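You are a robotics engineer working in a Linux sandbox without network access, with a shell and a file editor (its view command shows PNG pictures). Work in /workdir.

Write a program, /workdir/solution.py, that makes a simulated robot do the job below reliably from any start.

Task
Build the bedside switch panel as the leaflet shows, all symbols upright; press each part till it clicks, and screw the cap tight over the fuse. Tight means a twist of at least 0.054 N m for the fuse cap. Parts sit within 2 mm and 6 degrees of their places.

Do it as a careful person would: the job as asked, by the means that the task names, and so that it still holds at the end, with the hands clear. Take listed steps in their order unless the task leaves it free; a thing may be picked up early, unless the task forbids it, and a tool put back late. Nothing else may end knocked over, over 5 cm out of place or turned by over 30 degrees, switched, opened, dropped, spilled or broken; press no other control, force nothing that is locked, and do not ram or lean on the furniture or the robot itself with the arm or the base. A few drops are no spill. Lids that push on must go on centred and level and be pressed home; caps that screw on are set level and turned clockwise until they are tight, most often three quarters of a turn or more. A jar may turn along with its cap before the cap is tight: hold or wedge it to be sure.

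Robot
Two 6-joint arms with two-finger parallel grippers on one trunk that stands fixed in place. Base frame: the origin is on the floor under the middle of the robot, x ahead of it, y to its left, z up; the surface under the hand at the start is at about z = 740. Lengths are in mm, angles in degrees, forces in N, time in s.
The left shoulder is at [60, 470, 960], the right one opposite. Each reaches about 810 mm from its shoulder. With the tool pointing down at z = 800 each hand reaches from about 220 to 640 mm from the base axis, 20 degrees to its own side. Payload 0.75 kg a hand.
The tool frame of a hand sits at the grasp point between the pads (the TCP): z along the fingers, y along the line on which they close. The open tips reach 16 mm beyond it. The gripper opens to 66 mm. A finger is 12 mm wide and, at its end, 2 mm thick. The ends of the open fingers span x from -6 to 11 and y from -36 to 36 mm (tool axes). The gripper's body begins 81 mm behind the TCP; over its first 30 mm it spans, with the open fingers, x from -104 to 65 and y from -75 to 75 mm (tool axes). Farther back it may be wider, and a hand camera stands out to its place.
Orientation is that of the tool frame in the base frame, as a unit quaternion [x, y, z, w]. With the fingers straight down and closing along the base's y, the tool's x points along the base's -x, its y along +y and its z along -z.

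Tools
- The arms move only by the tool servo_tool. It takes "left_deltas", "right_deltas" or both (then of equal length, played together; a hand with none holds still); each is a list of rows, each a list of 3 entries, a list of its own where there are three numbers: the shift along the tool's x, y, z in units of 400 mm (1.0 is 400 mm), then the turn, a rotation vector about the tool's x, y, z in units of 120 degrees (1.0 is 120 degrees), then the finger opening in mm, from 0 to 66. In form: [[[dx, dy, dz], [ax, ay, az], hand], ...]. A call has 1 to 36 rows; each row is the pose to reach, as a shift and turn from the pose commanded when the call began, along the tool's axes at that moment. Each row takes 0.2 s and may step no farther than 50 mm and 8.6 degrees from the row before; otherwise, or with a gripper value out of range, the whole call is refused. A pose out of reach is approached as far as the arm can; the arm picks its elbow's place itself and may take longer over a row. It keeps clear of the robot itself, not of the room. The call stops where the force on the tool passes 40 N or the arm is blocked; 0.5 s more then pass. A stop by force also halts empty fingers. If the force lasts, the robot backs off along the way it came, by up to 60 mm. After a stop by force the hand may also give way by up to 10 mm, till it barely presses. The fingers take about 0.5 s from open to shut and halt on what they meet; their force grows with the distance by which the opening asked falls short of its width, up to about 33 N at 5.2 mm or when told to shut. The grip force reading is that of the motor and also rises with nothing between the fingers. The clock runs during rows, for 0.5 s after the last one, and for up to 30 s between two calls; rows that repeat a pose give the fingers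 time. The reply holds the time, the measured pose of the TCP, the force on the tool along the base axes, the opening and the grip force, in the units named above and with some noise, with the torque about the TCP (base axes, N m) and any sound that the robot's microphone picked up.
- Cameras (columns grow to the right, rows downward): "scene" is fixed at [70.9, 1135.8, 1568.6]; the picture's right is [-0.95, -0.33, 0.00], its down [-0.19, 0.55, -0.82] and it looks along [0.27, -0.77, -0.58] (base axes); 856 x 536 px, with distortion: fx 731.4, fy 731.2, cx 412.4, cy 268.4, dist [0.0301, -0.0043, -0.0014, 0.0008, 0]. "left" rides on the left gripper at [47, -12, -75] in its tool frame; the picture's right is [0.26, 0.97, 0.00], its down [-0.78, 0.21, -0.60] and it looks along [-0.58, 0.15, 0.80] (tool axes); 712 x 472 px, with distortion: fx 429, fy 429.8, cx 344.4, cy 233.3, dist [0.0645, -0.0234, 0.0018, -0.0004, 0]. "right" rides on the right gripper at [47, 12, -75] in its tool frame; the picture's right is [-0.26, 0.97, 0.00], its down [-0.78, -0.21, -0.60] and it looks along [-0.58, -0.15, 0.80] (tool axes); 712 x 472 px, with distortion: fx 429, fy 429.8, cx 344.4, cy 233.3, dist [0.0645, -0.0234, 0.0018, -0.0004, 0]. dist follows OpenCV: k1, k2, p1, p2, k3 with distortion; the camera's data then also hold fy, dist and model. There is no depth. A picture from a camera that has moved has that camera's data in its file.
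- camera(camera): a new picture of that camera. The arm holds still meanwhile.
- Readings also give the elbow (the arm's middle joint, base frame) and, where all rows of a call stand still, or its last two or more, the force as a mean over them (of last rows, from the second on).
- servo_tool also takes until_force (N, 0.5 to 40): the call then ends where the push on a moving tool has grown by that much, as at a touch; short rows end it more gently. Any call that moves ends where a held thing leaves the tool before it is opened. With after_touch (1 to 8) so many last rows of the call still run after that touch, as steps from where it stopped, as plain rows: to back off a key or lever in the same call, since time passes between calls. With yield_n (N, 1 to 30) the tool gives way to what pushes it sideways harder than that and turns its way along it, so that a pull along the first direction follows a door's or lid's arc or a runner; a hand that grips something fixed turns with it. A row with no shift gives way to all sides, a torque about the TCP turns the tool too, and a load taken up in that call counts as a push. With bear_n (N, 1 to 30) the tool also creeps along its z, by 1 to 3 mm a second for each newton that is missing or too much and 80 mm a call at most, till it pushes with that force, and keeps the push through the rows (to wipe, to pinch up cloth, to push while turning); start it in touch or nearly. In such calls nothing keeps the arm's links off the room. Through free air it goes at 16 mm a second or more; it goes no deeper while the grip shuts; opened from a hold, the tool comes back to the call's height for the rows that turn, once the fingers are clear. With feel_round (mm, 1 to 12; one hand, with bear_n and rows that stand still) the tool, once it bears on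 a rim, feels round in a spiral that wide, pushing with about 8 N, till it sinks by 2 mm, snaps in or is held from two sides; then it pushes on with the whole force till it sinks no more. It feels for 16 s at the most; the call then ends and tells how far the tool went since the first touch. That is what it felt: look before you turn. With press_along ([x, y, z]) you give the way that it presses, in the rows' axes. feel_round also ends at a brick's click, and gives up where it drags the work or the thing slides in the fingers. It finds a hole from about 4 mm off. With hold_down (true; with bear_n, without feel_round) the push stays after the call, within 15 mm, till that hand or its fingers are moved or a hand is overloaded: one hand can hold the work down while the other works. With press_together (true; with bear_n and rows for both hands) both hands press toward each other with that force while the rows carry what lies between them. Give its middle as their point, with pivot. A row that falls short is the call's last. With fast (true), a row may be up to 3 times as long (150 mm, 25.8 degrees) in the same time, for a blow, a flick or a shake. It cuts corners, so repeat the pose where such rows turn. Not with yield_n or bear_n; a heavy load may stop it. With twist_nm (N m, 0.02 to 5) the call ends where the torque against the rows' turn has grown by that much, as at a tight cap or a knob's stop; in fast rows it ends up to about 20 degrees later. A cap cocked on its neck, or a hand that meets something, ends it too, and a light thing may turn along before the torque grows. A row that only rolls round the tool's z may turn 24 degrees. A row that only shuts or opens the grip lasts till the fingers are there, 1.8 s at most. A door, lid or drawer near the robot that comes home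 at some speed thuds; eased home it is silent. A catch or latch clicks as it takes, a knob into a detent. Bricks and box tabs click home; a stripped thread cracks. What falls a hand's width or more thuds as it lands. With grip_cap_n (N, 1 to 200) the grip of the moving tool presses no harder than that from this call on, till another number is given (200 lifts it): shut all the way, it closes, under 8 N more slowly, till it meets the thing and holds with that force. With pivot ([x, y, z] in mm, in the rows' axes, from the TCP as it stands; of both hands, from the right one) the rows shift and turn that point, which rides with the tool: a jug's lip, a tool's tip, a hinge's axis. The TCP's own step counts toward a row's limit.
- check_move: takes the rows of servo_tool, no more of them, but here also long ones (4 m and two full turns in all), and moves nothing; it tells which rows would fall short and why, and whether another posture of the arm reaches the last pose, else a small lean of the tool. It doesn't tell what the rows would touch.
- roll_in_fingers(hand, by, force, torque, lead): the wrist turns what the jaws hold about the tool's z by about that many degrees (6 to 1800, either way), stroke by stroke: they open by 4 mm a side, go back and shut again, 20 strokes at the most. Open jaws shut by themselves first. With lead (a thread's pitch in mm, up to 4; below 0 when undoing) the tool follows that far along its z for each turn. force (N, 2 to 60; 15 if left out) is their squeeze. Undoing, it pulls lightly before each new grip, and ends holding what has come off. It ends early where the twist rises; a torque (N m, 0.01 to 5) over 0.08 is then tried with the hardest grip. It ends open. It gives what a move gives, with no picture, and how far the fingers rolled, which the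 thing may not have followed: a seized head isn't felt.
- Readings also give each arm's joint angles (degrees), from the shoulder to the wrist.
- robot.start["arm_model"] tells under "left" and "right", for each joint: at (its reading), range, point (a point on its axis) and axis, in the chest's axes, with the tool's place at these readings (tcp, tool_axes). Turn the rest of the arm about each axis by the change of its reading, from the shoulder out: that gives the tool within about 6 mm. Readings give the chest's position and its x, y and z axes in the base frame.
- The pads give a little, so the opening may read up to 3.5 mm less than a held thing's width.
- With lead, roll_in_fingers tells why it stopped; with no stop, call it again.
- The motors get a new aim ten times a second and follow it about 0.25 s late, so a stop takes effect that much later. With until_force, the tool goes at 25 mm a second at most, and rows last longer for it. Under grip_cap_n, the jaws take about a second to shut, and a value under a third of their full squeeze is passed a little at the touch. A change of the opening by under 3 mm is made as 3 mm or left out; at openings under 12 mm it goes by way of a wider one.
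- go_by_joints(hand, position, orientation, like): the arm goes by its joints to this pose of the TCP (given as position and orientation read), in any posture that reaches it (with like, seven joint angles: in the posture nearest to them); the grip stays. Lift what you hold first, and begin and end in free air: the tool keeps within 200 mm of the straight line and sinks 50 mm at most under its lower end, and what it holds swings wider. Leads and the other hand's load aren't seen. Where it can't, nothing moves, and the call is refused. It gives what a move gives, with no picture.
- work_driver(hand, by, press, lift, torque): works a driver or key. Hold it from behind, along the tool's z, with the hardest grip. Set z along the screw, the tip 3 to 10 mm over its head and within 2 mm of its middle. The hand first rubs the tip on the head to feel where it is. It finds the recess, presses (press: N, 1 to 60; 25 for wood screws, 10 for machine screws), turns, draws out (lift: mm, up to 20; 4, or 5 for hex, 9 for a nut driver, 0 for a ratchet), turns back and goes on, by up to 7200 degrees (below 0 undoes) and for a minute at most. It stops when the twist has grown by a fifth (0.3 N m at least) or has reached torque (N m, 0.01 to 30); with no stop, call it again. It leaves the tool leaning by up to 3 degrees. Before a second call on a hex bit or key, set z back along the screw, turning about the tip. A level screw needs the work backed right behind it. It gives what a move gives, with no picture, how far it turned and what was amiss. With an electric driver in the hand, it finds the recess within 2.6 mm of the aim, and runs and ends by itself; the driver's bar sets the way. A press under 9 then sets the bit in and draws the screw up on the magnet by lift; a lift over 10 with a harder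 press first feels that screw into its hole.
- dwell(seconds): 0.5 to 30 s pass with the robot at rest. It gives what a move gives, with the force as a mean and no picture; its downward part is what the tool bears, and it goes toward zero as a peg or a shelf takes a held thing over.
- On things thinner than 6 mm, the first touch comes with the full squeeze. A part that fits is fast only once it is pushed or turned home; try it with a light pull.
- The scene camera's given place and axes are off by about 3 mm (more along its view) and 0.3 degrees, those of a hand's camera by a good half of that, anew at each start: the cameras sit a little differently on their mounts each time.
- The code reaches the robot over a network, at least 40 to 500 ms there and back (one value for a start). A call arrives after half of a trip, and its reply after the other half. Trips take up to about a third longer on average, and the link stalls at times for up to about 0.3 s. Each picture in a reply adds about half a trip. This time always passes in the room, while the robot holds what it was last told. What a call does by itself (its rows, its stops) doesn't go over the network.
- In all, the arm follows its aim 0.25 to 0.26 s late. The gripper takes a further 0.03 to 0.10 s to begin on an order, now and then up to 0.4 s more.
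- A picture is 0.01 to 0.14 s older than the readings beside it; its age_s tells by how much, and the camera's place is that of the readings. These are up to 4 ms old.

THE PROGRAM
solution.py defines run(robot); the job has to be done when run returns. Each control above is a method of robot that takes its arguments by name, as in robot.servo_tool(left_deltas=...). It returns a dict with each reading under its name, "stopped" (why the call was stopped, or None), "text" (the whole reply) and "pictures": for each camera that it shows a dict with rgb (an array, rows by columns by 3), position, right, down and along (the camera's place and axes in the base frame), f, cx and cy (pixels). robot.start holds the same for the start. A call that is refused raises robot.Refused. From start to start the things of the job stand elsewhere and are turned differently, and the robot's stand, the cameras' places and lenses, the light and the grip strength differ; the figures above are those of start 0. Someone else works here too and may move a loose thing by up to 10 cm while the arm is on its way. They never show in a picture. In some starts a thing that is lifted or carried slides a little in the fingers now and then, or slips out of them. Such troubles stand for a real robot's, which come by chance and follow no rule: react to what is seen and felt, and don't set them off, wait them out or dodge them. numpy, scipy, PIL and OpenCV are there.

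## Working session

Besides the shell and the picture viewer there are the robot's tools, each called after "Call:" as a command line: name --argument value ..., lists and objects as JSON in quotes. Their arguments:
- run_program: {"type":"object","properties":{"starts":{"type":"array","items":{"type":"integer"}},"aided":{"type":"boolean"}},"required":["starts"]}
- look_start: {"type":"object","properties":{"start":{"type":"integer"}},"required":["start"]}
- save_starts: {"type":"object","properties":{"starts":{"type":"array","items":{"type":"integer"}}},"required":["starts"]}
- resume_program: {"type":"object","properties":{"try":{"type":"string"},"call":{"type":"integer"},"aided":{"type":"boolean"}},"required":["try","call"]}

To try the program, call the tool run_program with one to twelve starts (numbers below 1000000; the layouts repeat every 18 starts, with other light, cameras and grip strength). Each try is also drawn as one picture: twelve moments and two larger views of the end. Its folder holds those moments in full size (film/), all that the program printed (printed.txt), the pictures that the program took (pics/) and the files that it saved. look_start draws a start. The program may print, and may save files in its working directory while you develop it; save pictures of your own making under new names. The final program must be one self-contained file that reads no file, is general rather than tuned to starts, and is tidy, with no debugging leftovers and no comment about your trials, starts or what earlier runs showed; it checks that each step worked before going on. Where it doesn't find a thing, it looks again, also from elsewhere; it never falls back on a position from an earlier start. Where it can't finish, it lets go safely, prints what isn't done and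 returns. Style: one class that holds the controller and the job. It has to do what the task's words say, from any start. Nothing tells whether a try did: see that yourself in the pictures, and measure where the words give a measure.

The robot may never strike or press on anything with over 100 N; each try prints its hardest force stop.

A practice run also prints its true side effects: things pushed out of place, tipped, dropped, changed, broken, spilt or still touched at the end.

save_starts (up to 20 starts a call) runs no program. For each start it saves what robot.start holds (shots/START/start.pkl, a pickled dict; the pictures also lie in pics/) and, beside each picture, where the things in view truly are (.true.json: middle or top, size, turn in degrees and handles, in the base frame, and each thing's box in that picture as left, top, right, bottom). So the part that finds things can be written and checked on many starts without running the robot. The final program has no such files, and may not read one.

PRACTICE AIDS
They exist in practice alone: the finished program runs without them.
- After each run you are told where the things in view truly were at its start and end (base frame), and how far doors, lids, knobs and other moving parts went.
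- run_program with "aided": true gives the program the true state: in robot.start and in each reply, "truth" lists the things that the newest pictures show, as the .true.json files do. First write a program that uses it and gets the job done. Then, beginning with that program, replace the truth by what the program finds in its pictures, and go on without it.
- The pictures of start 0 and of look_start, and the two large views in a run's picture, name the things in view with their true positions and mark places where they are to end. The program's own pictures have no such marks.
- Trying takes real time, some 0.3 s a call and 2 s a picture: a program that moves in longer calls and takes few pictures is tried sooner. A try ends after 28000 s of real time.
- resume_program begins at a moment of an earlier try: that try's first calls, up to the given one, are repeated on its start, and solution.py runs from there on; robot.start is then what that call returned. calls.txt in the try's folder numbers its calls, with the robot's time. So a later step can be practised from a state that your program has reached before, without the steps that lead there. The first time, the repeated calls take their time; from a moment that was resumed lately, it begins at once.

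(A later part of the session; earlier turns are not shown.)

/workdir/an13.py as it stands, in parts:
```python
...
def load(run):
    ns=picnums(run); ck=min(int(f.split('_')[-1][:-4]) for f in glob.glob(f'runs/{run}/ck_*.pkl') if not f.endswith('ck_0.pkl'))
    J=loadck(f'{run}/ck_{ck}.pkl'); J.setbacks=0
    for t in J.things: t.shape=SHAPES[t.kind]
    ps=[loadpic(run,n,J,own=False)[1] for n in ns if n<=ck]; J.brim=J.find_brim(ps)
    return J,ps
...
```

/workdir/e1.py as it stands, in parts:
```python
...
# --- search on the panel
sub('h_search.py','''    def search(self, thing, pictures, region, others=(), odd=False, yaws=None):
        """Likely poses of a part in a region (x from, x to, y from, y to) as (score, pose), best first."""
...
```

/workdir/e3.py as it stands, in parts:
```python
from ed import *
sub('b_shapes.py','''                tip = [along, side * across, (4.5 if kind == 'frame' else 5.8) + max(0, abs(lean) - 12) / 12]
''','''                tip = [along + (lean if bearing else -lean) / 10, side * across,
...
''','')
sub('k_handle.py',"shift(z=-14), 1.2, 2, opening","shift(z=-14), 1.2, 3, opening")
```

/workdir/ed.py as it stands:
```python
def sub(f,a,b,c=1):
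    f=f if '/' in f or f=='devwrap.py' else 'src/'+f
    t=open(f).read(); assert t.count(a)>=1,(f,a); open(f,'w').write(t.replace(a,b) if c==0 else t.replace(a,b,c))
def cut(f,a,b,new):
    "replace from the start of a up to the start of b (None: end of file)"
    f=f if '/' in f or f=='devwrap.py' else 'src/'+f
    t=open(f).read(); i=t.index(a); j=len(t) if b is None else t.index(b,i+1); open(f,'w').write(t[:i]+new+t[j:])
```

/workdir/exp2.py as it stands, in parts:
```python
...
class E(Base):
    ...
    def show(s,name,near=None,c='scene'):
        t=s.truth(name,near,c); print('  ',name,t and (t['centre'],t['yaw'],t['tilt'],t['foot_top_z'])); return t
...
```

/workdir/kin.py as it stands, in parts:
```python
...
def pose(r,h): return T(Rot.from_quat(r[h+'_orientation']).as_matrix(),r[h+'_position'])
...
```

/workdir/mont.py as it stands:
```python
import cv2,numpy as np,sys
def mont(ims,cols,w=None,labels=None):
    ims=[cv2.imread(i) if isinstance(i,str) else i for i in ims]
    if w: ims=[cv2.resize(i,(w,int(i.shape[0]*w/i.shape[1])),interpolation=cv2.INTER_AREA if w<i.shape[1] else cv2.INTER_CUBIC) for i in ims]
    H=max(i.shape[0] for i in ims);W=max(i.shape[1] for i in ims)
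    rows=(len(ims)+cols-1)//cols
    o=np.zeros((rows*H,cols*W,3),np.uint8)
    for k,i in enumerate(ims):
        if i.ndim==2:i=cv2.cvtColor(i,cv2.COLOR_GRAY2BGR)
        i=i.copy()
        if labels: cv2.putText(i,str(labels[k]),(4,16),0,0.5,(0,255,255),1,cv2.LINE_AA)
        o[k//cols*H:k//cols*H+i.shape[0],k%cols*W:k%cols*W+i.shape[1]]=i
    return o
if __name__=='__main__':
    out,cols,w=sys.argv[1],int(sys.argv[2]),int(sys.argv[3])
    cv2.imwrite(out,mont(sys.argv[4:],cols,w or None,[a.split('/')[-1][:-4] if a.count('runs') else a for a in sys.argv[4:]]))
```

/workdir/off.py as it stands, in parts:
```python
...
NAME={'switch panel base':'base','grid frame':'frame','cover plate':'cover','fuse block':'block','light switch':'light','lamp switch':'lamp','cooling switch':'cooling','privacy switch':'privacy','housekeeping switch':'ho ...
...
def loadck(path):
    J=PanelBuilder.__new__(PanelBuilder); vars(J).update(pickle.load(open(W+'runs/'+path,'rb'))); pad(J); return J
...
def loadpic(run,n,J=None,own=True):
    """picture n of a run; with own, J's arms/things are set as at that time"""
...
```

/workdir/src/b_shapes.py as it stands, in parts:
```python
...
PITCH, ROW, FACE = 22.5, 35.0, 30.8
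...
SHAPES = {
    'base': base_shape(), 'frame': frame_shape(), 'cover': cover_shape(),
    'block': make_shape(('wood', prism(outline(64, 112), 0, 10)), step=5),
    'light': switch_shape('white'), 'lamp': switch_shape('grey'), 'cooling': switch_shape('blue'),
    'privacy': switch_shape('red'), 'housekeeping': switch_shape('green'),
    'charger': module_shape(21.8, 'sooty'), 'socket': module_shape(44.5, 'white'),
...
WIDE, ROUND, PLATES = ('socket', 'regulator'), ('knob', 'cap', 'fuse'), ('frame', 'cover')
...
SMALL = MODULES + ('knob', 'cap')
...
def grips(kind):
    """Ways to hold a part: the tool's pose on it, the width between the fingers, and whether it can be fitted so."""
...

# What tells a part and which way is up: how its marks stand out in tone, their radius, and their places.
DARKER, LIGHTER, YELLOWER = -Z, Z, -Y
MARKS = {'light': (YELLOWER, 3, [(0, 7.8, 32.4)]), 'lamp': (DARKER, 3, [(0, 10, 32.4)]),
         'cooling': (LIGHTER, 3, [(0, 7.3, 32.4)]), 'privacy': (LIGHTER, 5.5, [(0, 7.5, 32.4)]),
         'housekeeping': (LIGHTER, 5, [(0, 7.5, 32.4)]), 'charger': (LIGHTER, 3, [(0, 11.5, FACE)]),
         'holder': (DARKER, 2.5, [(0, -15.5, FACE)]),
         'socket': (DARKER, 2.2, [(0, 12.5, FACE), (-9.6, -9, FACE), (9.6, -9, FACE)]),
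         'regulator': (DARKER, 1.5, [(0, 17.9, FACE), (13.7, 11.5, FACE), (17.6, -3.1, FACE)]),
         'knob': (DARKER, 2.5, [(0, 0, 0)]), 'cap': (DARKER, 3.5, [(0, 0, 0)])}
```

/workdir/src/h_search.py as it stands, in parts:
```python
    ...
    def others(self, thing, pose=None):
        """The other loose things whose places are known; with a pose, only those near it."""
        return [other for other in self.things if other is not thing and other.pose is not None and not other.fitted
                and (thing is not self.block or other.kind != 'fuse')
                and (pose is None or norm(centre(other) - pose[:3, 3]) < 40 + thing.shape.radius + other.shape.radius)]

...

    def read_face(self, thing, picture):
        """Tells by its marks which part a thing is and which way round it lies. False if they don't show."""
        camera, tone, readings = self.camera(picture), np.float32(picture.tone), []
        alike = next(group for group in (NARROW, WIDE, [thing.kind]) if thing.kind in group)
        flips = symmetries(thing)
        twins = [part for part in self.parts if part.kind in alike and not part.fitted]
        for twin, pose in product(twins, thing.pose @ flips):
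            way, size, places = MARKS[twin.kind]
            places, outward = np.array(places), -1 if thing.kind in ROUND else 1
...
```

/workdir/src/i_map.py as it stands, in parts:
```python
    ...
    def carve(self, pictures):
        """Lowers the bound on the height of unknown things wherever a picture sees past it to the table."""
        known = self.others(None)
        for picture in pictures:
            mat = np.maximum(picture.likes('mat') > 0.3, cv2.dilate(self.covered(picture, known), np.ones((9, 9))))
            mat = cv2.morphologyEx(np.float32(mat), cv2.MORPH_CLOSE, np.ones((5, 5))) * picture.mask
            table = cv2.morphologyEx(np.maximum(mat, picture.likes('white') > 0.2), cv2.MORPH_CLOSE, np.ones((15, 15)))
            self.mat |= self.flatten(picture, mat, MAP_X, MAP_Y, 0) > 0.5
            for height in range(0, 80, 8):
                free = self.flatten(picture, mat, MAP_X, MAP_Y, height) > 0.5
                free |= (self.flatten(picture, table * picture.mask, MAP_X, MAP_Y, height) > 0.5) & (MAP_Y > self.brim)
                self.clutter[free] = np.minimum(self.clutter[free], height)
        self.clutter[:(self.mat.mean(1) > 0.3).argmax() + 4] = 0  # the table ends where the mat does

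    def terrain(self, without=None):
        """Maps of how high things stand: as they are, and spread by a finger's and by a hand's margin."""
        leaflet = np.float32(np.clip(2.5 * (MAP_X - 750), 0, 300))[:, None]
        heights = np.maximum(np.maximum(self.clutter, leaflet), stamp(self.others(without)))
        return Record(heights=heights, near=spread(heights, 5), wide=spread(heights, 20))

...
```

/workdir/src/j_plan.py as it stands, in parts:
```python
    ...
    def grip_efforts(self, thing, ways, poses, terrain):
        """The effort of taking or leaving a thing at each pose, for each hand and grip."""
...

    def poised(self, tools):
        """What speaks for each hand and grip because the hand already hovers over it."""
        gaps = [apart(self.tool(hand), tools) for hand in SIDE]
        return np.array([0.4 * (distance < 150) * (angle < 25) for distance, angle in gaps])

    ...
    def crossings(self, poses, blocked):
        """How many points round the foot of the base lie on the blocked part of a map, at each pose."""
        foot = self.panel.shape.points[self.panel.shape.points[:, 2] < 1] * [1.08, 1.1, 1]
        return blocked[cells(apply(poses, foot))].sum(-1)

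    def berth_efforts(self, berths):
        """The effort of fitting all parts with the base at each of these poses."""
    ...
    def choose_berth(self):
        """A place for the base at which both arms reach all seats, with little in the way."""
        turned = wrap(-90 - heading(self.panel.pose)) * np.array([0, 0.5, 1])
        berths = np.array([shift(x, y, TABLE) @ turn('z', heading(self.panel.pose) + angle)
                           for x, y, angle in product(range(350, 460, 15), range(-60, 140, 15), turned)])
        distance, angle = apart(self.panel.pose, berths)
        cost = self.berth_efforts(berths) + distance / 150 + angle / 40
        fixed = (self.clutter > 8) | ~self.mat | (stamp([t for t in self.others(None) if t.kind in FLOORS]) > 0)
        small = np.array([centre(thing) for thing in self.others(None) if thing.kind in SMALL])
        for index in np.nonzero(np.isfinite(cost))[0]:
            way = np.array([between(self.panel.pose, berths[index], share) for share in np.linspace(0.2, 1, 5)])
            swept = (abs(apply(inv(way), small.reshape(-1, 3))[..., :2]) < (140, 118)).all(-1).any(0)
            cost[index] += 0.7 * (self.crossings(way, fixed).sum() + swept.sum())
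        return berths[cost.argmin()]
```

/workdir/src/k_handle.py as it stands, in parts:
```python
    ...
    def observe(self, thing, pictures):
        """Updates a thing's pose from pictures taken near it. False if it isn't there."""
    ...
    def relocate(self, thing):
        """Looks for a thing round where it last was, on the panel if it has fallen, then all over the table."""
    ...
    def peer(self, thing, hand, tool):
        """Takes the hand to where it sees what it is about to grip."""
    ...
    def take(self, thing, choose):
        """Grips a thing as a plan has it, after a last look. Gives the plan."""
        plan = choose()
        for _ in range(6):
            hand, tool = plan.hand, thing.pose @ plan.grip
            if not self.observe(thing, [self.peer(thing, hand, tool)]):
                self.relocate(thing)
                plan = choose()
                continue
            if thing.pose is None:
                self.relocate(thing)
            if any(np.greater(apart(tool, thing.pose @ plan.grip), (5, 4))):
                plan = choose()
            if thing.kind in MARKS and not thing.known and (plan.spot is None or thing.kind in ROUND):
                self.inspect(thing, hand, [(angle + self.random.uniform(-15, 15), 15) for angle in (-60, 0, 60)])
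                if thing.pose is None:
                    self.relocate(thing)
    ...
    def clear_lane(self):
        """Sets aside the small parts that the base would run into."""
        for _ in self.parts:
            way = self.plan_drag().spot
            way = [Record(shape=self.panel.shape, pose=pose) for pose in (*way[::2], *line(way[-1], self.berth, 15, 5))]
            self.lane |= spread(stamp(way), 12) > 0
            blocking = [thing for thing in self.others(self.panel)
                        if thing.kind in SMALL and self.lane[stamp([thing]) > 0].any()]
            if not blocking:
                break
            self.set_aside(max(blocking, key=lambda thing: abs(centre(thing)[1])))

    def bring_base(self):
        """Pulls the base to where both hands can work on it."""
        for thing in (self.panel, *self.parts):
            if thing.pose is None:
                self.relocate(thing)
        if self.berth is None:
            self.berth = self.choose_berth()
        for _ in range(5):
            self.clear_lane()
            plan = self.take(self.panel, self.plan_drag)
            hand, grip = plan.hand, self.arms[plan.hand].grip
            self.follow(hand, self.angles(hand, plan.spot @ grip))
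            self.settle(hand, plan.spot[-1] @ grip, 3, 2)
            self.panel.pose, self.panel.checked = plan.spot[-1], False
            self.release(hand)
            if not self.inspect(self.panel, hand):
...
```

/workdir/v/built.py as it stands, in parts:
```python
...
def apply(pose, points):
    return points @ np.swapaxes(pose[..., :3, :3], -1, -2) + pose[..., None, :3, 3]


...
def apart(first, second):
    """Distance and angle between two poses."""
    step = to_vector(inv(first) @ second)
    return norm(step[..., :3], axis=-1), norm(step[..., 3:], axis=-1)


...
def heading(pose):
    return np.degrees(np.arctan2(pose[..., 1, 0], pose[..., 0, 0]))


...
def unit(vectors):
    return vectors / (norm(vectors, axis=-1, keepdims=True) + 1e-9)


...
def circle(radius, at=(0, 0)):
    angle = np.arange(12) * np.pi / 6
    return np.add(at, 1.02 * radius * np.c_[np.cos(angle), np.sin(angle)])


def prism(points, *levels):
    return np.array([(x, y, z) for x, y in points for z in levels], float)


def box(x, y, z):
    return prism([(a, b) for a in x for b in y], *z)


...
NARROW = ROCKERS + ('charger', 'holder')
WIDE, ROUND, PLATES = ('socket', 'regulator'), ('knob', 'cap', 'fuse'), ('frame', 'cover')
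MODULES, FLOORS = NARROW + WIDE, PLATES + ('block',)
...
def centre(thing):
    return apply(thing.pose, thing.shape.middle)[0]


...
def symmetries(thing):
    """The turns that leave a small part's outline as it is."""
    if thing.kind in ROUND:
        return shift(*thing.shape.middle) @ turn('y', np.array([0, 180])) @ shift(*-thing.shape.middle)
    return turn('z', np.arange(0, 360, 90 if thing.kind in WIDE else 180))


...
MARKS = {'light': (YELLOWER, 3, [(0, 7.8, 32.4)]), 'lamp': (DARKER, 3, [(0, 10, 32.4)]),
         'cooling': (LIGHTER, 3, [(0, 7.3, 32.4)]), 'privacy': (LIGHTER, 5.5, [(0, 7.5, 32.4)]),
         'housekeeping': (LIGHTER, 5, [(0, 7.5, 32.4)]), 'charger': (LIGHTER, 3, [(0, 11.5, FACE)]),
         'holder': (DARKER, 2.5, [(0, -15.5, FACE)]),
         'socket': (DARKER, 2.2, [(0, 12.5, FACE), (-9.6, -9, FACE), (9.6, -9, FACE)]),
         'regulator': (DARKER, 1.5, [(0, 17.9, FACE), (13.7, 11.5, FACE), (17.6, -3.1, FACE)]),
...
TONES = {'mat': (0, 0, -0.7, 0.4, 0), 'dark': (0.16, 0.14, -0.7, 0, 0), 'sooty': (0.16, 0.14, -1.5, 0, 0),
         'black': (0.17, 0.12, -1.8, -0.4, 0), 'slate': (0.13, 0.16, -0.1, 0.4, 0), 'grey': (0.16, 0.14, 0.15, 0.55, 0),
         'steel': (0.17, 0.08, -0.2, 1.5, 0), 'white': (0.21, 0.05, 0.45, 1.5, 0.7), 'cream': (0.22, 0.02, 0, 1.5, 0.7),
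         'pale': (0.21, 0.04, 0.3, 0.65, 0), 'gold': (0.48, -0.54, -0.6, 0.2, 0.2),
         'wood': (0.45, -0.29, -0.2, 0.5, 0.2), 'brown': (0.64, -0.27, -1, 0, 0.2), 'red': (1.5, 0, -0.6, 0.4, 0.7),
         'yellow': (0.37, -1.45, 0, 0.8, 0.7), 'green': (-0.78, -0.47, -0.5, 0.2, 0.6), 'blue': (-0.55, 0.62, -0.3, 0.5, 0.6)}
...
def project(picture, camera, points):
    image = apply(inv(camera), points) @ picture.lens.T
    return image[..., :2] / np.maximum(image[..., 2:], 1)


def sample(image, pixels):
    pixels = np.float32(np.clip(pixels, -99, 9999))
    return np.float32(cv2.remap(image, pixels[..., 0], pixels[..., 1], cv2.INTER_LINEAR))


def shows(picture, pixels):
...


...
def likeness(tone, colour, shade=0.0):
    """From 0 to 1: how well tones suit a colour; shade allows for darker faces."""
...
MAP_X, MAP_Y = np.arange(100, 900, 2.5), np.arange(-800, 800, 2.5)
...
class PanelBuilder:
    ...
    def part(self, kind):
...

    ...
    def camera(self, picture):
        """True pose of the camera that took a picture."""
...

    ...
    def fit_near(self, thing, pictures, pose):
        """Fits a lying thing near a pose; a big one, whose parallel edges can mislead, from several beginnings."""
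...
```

View /workdir/v/m.png

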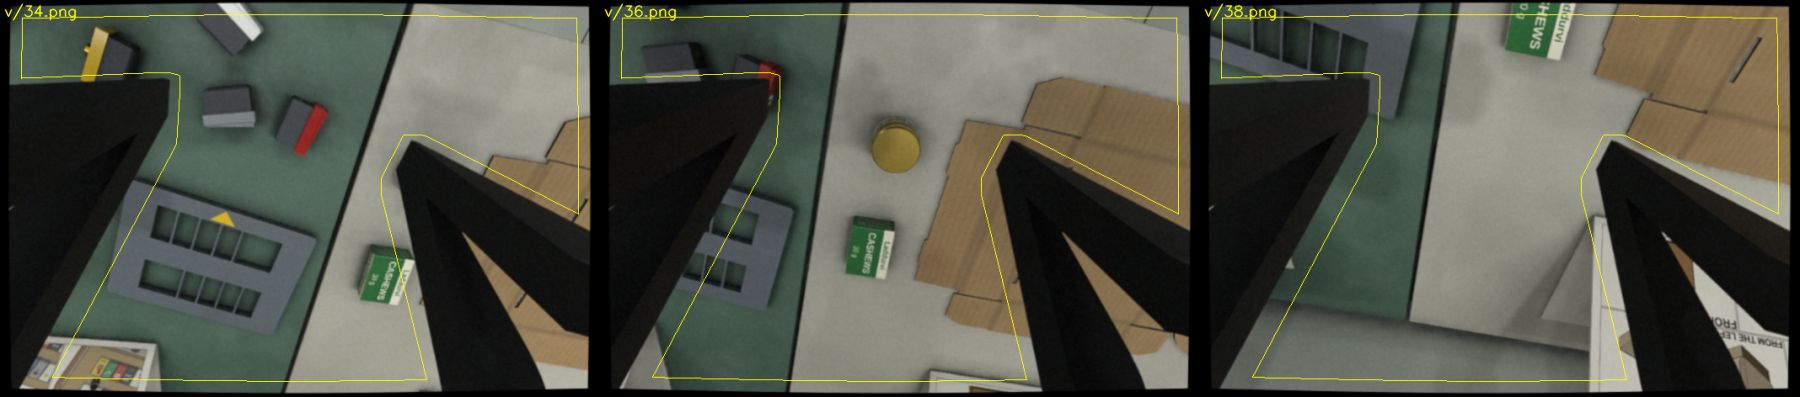

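```bash
cd /workdir && cat > an20.py <<'E'
"collect close views of modules: tone patches of the face"
from off import *
import re
out=[]
for d in sorted(glob.glob('runs/04[56]*')+glob.glob('runs/05[45]*')+glob.glob('runs/062*')):
    run=d.split('/')[-1]
    for l in open(d+'/log.txt'):
        m=re.match(r'#(\d+) +observe (\w+) True \S+ \[ *(\S+) +(\S+) ',l)
        if not m or m[2] not in MODULES: continue
        n=int(m[1])
        try: J,p=loadpic(run,n)
        except Exception as e: continue
        c=np.array([float(m[3]),float(m[4])])
        ts=[t for t in J.parts if t.kind in MODULES and t.pose is not None and not t.fitted and norm(t.pose[:2,3]-c)<12]
        if not ts: continue
        t=ts[0]; was=t.known; f=J.fit_near(t,[p],t.pose)
        if f.share<.55: continue
        tr=[x for x in p.truth or [] if NAME.get(x['name']) in MODULES]
        tr=min(tr,key=lambda x:norm(x['centre']-centre(t))) if tr else None
        out.append(dict(run=run,n=n,kind=t.kind,known=was,pose=f.pose,cam=J.camera(p),lens=p.lens,true=tr and NAME[tr['name']],yaw=tr and tr['yaw']))
        cv=project(p,J.camera(p),apply(f.pose,box([-24,24],[-24,24],[0,45]))); x0,y0=np.clip(cv.min(0),0,9999).astype(int); x1,y1=np.clip(cv.max(0),0,9999).astype(int)
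        L=p.lens.copy(); L[0,2]-=x0; L[1,2]-=y0
        out[-1].update(lens=L,tone=p.tone[y0:y1,x0:x1].copy(),rgb=p.rgb[y0:y1,x0:x1].copy(),mask=np.float16(p.mask[y0:y1,x0:x1]))
pickle.dump(out,open('v/faces.pkl','wb')); print(len(out))
E
time python3 an20.py
```

```text
433
real	0m46.942s
user	0m39.599s
sys	0m6.798s
```

```bash
cd /workdir && cat > an21.py <<'E'
from off import *
D=pickle.load(open('v/faces.pkl','rb')); rows=[]; ims=[]
def feats(e,kind):
    p=Record(lens=e['lens'],mask=np.float32(e['mask'])); tone=np.float32(e['tone']); cam=e['cam']; out=[]
    if min(tone.shape[:2])<10: return []
    for pose in e['pose']@symmetries(Record(kind=kind)):
        way,size,places=MARKS[kind]; places=np.array(places)
        disc=prism([*circle(.45*size),*circle(.85*size)],0); face=box(np.linspace(-7,7,5),np.linspace(-18,18,13),places[:1,2])
        face,marks=(project(p,cam,apply(pose,x)) for x in (face,np.vstack(places[:,None]+disc)))
        if unit(cam[:3,3]-pose[:3,3])@pose[:3,2]>.4 and shows(p,marks).all():
            plain=np.median(sample(tone,face[None])[0,shows(p,face)],0)
            so=(sample(tone,marks[None])[0].mean(0)-plain)@way
            # texture: spread about a plane through a patch
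            g=box(np.linspace(-5,5,11),np.linspace(-3,3,9),[0]) if kind in NARROW else box(np.linspace(-3.5,3.5,9),np.linspace(-3.5,3.5,9),[0])
            tx=[]
            for pl in places:
                v=sample(tone,project(p,cam,apply(pose,g+pl))[None])[0]; A=np.c_[g[:,:2],np.ones(len(g))]
                tx.append(norm(v-A@np.linalg.lstsq(A,v,rcond=None)[0],axis=1).mean())
            out.append((so,np.mean(tx)))
        else: out.append((np.nan,np.nan))
    return np.array(out)
import collections
S=collections.defaultdict(list)
for e in D:
    k=e['true'] or e['kind']
    if (k in WIDE)!=(e['kind'] in WIDE): continue
    f=feats(e,k)
    if len(f)==0 or np.isfinite(f[:,0]).sum()<2: S[k].append(None); continue
    o=np.argsort(-np.nan_to_num(f[:,0],nan=-9)); o=o[np.isfinite(f[o,0])]; b=o[0]
    ok=f[b,0]>max(.05,2*f[o[1],0]); r=f[b,1]/np.nanmax(f[o[1:],1])
    S[k].append((ok,r,f[b,0],f[b,1]))
    if not ok or r<1.8:
        print(e['run'],e['n'],k,'known' if e['known'] else '','ok' if ok else 'no',f.round(2).tolist())
        im=cv2.resize(e['rgb'][...,::-1],(230,230)); cv2.putText(im,'%s %d'%(e['run'][1:3]+e['run'][9:],e['n']),(2,14),0,.5,(0,255,255)); ims.append(im)
for k,v in S.items():
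    w=np.array([x for x in v if x]); print(k,len(v),'readable',len(w),'ok',int(w[:,0].sum()),'ratio pct',np.percentile(w[:,1],[0,5,20,50]).round(1),'so',np.percentile(w[:,2],[0,5,50]).round(2))
while len(ims)%8: ims.append(ims[0]*0)
cv2.imwrite('v/m.png',np.vstack([np.hstack(ims[i:i+8]) for i in range(0,min(len(ims),32),8)]))
E
python3 an21.py | cut -c1-150
```

```text
045_start0 107 regulator  ok [[0.55, 0.14], [0.01, 0.09], [0.06, 0.01], [-0.03, 0.03]]
045_start0 392 charger  ok [[1.11, 0.34], [0.18, 0.24]]
045_start0 405 charger  ok [[1.14, 0.39], [0.2, 0.27]]
045_start0 416 charger known ok [[0.34, 0.27], [-0.09, 0.16]]
045_start0 478 housekeeping known ok [[-0.04, 0.26], [0.08, 0.01]]
045_start0 512 holder  no [[-0.03, 0.19], [0.02, 0.05]]
045_start10 402 socket  ok [[1.78, 0.66], [0.44, 0.29], [-0.01, 0.01], [0.78, 0.41]]
045_start10 534 housekeeping known no [[0.19, 0.2], [0.13, 0.03]]
045_start3 116 charger  ok [[1.06, 0.4], [0.21, 0.25]]
045_start8 429 charger known ok [[0.33, 0.14], [0.0, 0.08]]
045_start8 524 housekeeping known no [[0.13, 0.28], [0.1, 0.01]]
045_start8 543 holder known no [[-0.31, 0.12], [0.05, 0.01]]
046_start4 539 holder  ok [[-0.05, 0.2], [0.06, 0.03]]
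046_start6 402 socket  ok [[1.37, 0.48], [0.45, 0.22], [-0.06, 0.0], [0.55, 0.28]]
046_start6 440 charger  ok [[1.07, 0.42], [0.11, 0.26]]
046_start6 541 holder known no [[0.02, 0.21], [-0.07, 0.03]]
046_start7 410 socket known ok [[1.63, 0.6], [0.59, 0.34], [-0.02, 0.01], [0.47, 0.26]]
046_start7 436 charger  ok [[1.22, 0.43], [0.04, 0.28]]
046_start7 451 charger known ok [[1.06, 0.43], [0.27, 0.29]]
054_start1 971 charger  ok [[1.12, 0.45], [0.21, 0.27]]
054_start1 1072 holder  no [[-0.09, 0.22], [0.03, 0.05]]
054_start1 1085 holder  no [[-0.19, 0.1], [0.0, 0.02]]
054_start1 1093 holder known no [[-0.19, 0.1], [0.01, 0.02]]
054_start2 534 charger  ok [[0.68, 0.16], [-0.22, 0.17]]
054_start5 450 regulator known ok [[0.71, 0.21], [0.03, 0.13], [-0.05, 0.01], [-0.0, 0.06]]
054_start5 497 charger  ok [[1.11, 0.39], [0.19, 0.26]]
054_start5 659 holder known no [[0.04, 0.26], [0.03, 0.04]]
055_start1 433 charger  ok [[1.1, 0.43], [0.2, 0.26]]
055_start11 248 light known no [[0.0, 0.0], [-0.0, 0.0]]
055_start11 419 charger  ok [[0.94, 0.31], [0.07, 0.18]]
055_start11 434 charger  ok [[0.57, 0.29], [-0.39, 0.27]]
055_start9 82 charger  ok [[0.94, 0.32], [0.16, 0.23]]
055_start9 403 socket  ok [[2.02, 0.73], [0.62, 0.34], [-0.02, 0.01], [0.85, 0.42]]
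055_start9 437 charger  ok [[0.82, 0.37], [0.14, 0.25]]
062_start13 70 socket  ok [[2.03, 0.74], [0.53, 0.33], [-0.02, 0.01], [0.84, 0.43]]
062_start13 413 socket known ok [[1.86, 0.66], [0.59, 0.29], [0.03, 0.01], [0.84, 0.4]]
062_start13 439 charger  ok [[0.81, 0.25], [0.09, 0.15]]
062_start13 452 charger  ok [[1.04, 0.39], [0.18, 0.25]]
062_start15 70 socket  ok [[1.99, 0.7], [0.32, 0.26], [-0.02, 0.01], [0.79, 0.39]]
062_start16 430 charger  ok [[1.11, 0.45], [0.21, 0.28]]
062_start16 443 charger known ok [[0.71, 0.15], [-0.44, 0.22]]
062_start16 559 holder known no [[-0.06, 0.22], [0.04, 0.05]]
062_start17 70 socket  no [[1.07, 0.43], [0.23, 0.18], [-0.07, 0.01], [0.83, 0.35]]
062_start17 443 socket known ok [[2.01, 0.74], [0.68, 0.37], [-0.04, 0.01], [0.7, 0.42]]
062_start17 474 charger  ok [[1.04, 0.38], [0.09, 0.22]]
062_start17 490 charger  ok [[0.75, 0.26], [0.09, 0.15]]
062_start17 506 charger  ok [[0.86, 0.43], [0.17, 0.26]]
062_start17 646 holder known ok [[-0.22, 0.11], [0.05, 0.01]]
holder 50 readable 41 ok 33 ratio pct [0.1 0.2 4.  7.1] so [0.   0.02 0.11]
socket 25 readable 25 ok 24 ratio pct [1.2 1.6 1.7 1.9] so [0.82 0.96 1.63]
regulator 29 readable 29 ok 29 ratio pct [1.6 1.8 2.1 2.4] so [0.55 0.71 1.04]
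light 106 readable 89 ok 88 ratio pct [ 1.7 11.  25.5 56.3] so [0.   0.44 1.11]
lamp 50 readable 41 ok 41 ratio pct [ 2.4  3.5 10.5 17.3] so [0.27 0.54 0.92]
cooling 43 readable 37 ok 37 ratio pct [ 5.1  5.2  9.1 16.7] so [0.22 0.34 0.66]
charger 43 readable 31 ok 31 ratio pct [0.7 1.  1.5 1.6] so [0.27 0.34 0.86]
privacy 48 readable 38 ok 38 ratio pct [ 5.1  5.7  8.7 13.2] so [0.31 0.51 1.03]
housekeeping 39 readable 32 ok 30 ratio pct [ 0.   6.6  9.8 15.4] so [0.08 0.16 0.43]
```

```bash
cd /workdir && cat > e5.py <<'E'
from ed import *
cut('b_shapes.py',"# What tells a part and which way is up","         'socket': (DARKER",'''# What tells a part and which way is up: how its marks stand out in tone, their radius, and their places.
# On a coloured face, where glare can turn dark print light, any fine pattern counts.
DARKER, LIGHTER, YELLOWER, PATTERN = -Z, Z, -Y, 0 * Z
MARKS = {'light': (YELLOWER, 3, [(0, 7.8, 32.4)]), 'lamp': (DARKER, 3, [(0, 10, 32.4)]),
         'cooling': (PATTERN, 3, [(0, 7.3, 32.4)]), 'privacy': (PATTERN, 5.5, [(0, 7.5, 32.4)]),
         'housekeeping': (PATTERN, 5, [(0, 7.5, 32.4)]), 'charger': (LIGHTER, 3, [(0, 11.5, FACE)]),
         'holder': (PATTERN, 2.5, [(0, -15.5, FACE)]),
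''')
cut('h_search.py',"    def read_face(self","XXXXEND",'''    def stand_out(self, kind, pose, picture):
        """How well the marks of a kind of part show where they would be at a pose; None if that place is hidden."""
        (way, size, places), camera, tone = MARKS[kind], self.camera(picture), np.float32(picture.tone)
        places, colour = np.array(places), SHAPES[kind].solids[-1][0]
        spot = box(np.linspace(-5, 5, 11), np.linspace(-3, 3, 9), [0]) if way is PATTERN \\
            else prism([*circle(0.45 * size), *circle(0.85 * size)], 0)
        face = prism([*circle(5.5), *circle(7.5)], 0) if kind in ROUND \\
            else box(np.linspace(-7, 7, 5), np.linspace(-18, 18, 13), places[:1, 2])
        face, marks = (project(picture, camera, apply(pose, points))
                       for points in (face, np.vstack(places[:, None] + spot)))
        facing = unit(camera[:3, 3] - pose[:3, 3]) @ pose[:3, 2] * (-1 if kind in ROUND else 1)
        if facing < 0.4 or not shows(picture, marks).all():
            return None
        plain, marks = np.median(sample(tone, face[None])[0, shows(picture, face)], 0), sample(tone, marks[None])[0]
        if likeness(np.r_[plain[:2], TONES[colour][3]], colour) < 0.03:
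            return 0.0
        if way is PATTERN:
            return 3 * norm(marks - (spot + Z) @ np.linalg.lstsq(spot + Z, marks, rcond=None)[0], axis=1).mean()
        return (marks.mean(0) - plain) @ way

    def read_face(self, thing, picture):
        """Tells by its marks which part a thing is and which way round it lies. False if they don't show.
        A reading that goes against an earlier one has to be borne out by another."""
        alike = next(group for group in (NARROW, WIDE, [thing.kind]) if thing.kind in group)
        flips = symmetries(thing)
        twins = [thing] + [part for part in self.parts if part.kind in alike and not part.fitted and part is not thing]
        readings = [(self.stand_out(twin.kind, pose, picture), twin, pose)
                    for twin, pose in product(twins, thing.pose @ flips)]
        readings = [reading for reading in readings if reading[0] is not None]
        if not readings:
            return False
        value, twin, pose = max(readings, key=lambda reading: reading[0])
        if thing.kind in ROUND:
            thing.pose, thing.known = pose if value > 0.2 else pose @ flips[1], True
        elif value > max(0.2, 2 * max((v for v, t, p in readings if t is twin and p is not pose), default=np.inf)):
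            sure = not thing.known or twin is thing and apart(pose, thing.pose)[1] < 1
            thing.pose, thing.known, thing.checked = twin.pose, twin.known and sure, twin.checked
            twin.pose, twin.known, twin.checked = pose, sure, True
        else:
            return False
        return True

XXXXEND''') if open('src/h_search.py','a').write('XXXXEND') else 0
t=open('src/h_search.py').read().replace('XXXXEND',''); open('src/h_search.py','w').write(t)
sub('k_handle.py','''        plan = choose()
        for _ in range(6):
            hand, tool = plan.hand, thing.pose @ plan.grip
            if not self.observe(thing, [self.peer(thing, hand, tool)]):
                self.relocate(thing)
                plan = choose()
''','''        plan, confirmed = choose(), False
        for _ in range(6):
            hand, tool, last = plan.hand, thing.pose @ plan.grip, centre(thing)
            if not self.observe(thing, [self.peer(thing, hand, tool)]) and not confirmed:
                self.relocate(thing)
                plan, confirmed = choose(), norm(centre(thing) - last) < 6
''')
sub('i_map.py','''                self.clutter[free] = np.minimum(self.clutter[free], height)
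''','''                free &= (MAP_Y < self.brim + 55) | (height > 45)  # what stands on the next table can look like table
                self.clutter[free] = np.minimum(self.clutter[free], height)
''')
sub('j_plan.py','''        small = np.array([centre(thing) for thing in self.others(None) if thing.kind in SMALL])
''','''        small = [thing for thing in self.others(None) if thing.kind in SMALL]
        places = np.array([centre(thing) for thing in small]).reshape(-1, 3)
        bother = np.array([0.7 if self.accessible(thing) else 4.0 for thing in small])
''')
sub('j_plan.py','''small.reshape(-1, 3))[..., :2]''','''places)[..., :2]''')
sub('j_plan.py','''0.7 * (self.crossings(way, fixed).sum() + swept.sum())''','''0.7 * self.crossings(way, fixed).sum() + bother[swept].sum()''')
sub('j_plan.py','''    def poised(self''','''    def accessible(self, thing):
        """Whether some grip on a part is free."""
        return np.isfinite(self.grip_efforts(thing, grips(thing.kind), thing.pose[None], self.terrain(thing))).any()

    def poised(self''')
sub('k_handle.py','''        """Sets aside the small parts that the base would run into."""
''','''        """Sets aside the small parts that the base would run into, but for those that no grip has ever been free for."""
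''')
sub('k_handle.py','''            if not blocking:
                break
''','''            blocking = [thing for thing in blocking if self.accessible(thing)] or blocking * (self.setbacks < 3)
            if not blocking:
                break
''')
sub('k_handle.py','''        if self.berth is None:
            self.berth = self.choose_berth()
''','''        self.berth, self.lane[:] = self.choose_berth(), False
''')
E
python3 e5.py; tail -5 src/h_search.py; python3 - <<'E'
from off import *
for ck in ('062_start15/ck_67.pkl','062_start15/ck_135.pkl','062_start16/ck_67.pkl'):
    J=loadck(ck); J.setbacks=0; t=time.time(); b=J.choose_berth(); print(b[:2,3],heading(b),J.berth_efforts(b[None]),time.time()-t,[t.kind for t in J.parts if t.kind in SMALL and not J.accessible(t)])
E
```

```text
            twin.pose, twin.known, twin.checked = pose, sure, True
        else:
            return False
        return True

[380.  60.] -90.0 [7.6] 4.97951340675354 ['cap', 'knob']
[380.  60.] -90.0 [7.83] 4.7926812171936035 ['cap', 'knob']
[350.  15.] -83.92986578644457 [4.54] 4.834501504898071 ['light', 'cooling', 'holder']
```

```bash
cd /workdir && ls && wc -l src/*.py && cat mk.py
```

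```text
C004.pkl
C005.pkl
__pycache__
aimv.py
an1.py
an10.py
an11.py
an12.py
an13.py
an14.py
an15.py
an16.py
an17.py
an18.py
an19.py
an2.py
an20.py
an21.py
an3.py
an3b.py
an4.py
an5.py
an6.py
an7.py
an8.py
an9.py
cal10.pkl
crop.py
dev.py
devwrap.py
e1.py
e2.py
e3.py
e4.py
e5.py
ed.py
exp.py
exp2.py
fit0.py
kin.py
lg.sh
log.txt
mk.py
mont.py
mount.pkl
off.py
p1.py
pics
q.pkl
runs
s1.py
shots
show.py
sm.py
snd.py
solution.py
src
src_bak_040
src_bak_045
src_bak_055
start0
t.py
tr.py
truth.py
v
vis0.py
   190 src/a_geometry.py
   252 src/b_shapes.py
   120 src/c_optics.py
    30 src/d_0init.py
   147 src/d_motion.py
    62 src/e_look.py
    62 src/f_fit.py
    59 src/g_calibrate.py
   206 src/h_search.py
    53 src/i_map.py
   112 src/j_plan.py
   267 src/k_handle.py
   367 src/l_job.py
  1927 total
"mk.py final | mk.py dev [stop=..] [resume=..] [script=file] [max=n]"
import sys,glob
src=''.join(open(f).read() for f in sorted(glob.glob('/workdir/src/*.py')))
if sys.argv[1]=='dev':
    o=dict(a.split('=') for a in sys.argv[2:])
    src+='\n'+open('/workdir/devwrap.py').read()+'\nSTOP_AT=%r; RESUME=%r; MAX_SETBACKS=%s; SCRIPT=None\n'%(o.get('stop'),o.get('resume'),o.get('max',6))+(open(o['script']).read() if 'script' in o else '')
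compile(src,'solution.py','exec'); open('/workdir/solution.py','w').write(src); print(len(src.split('\n')),'lines')
```

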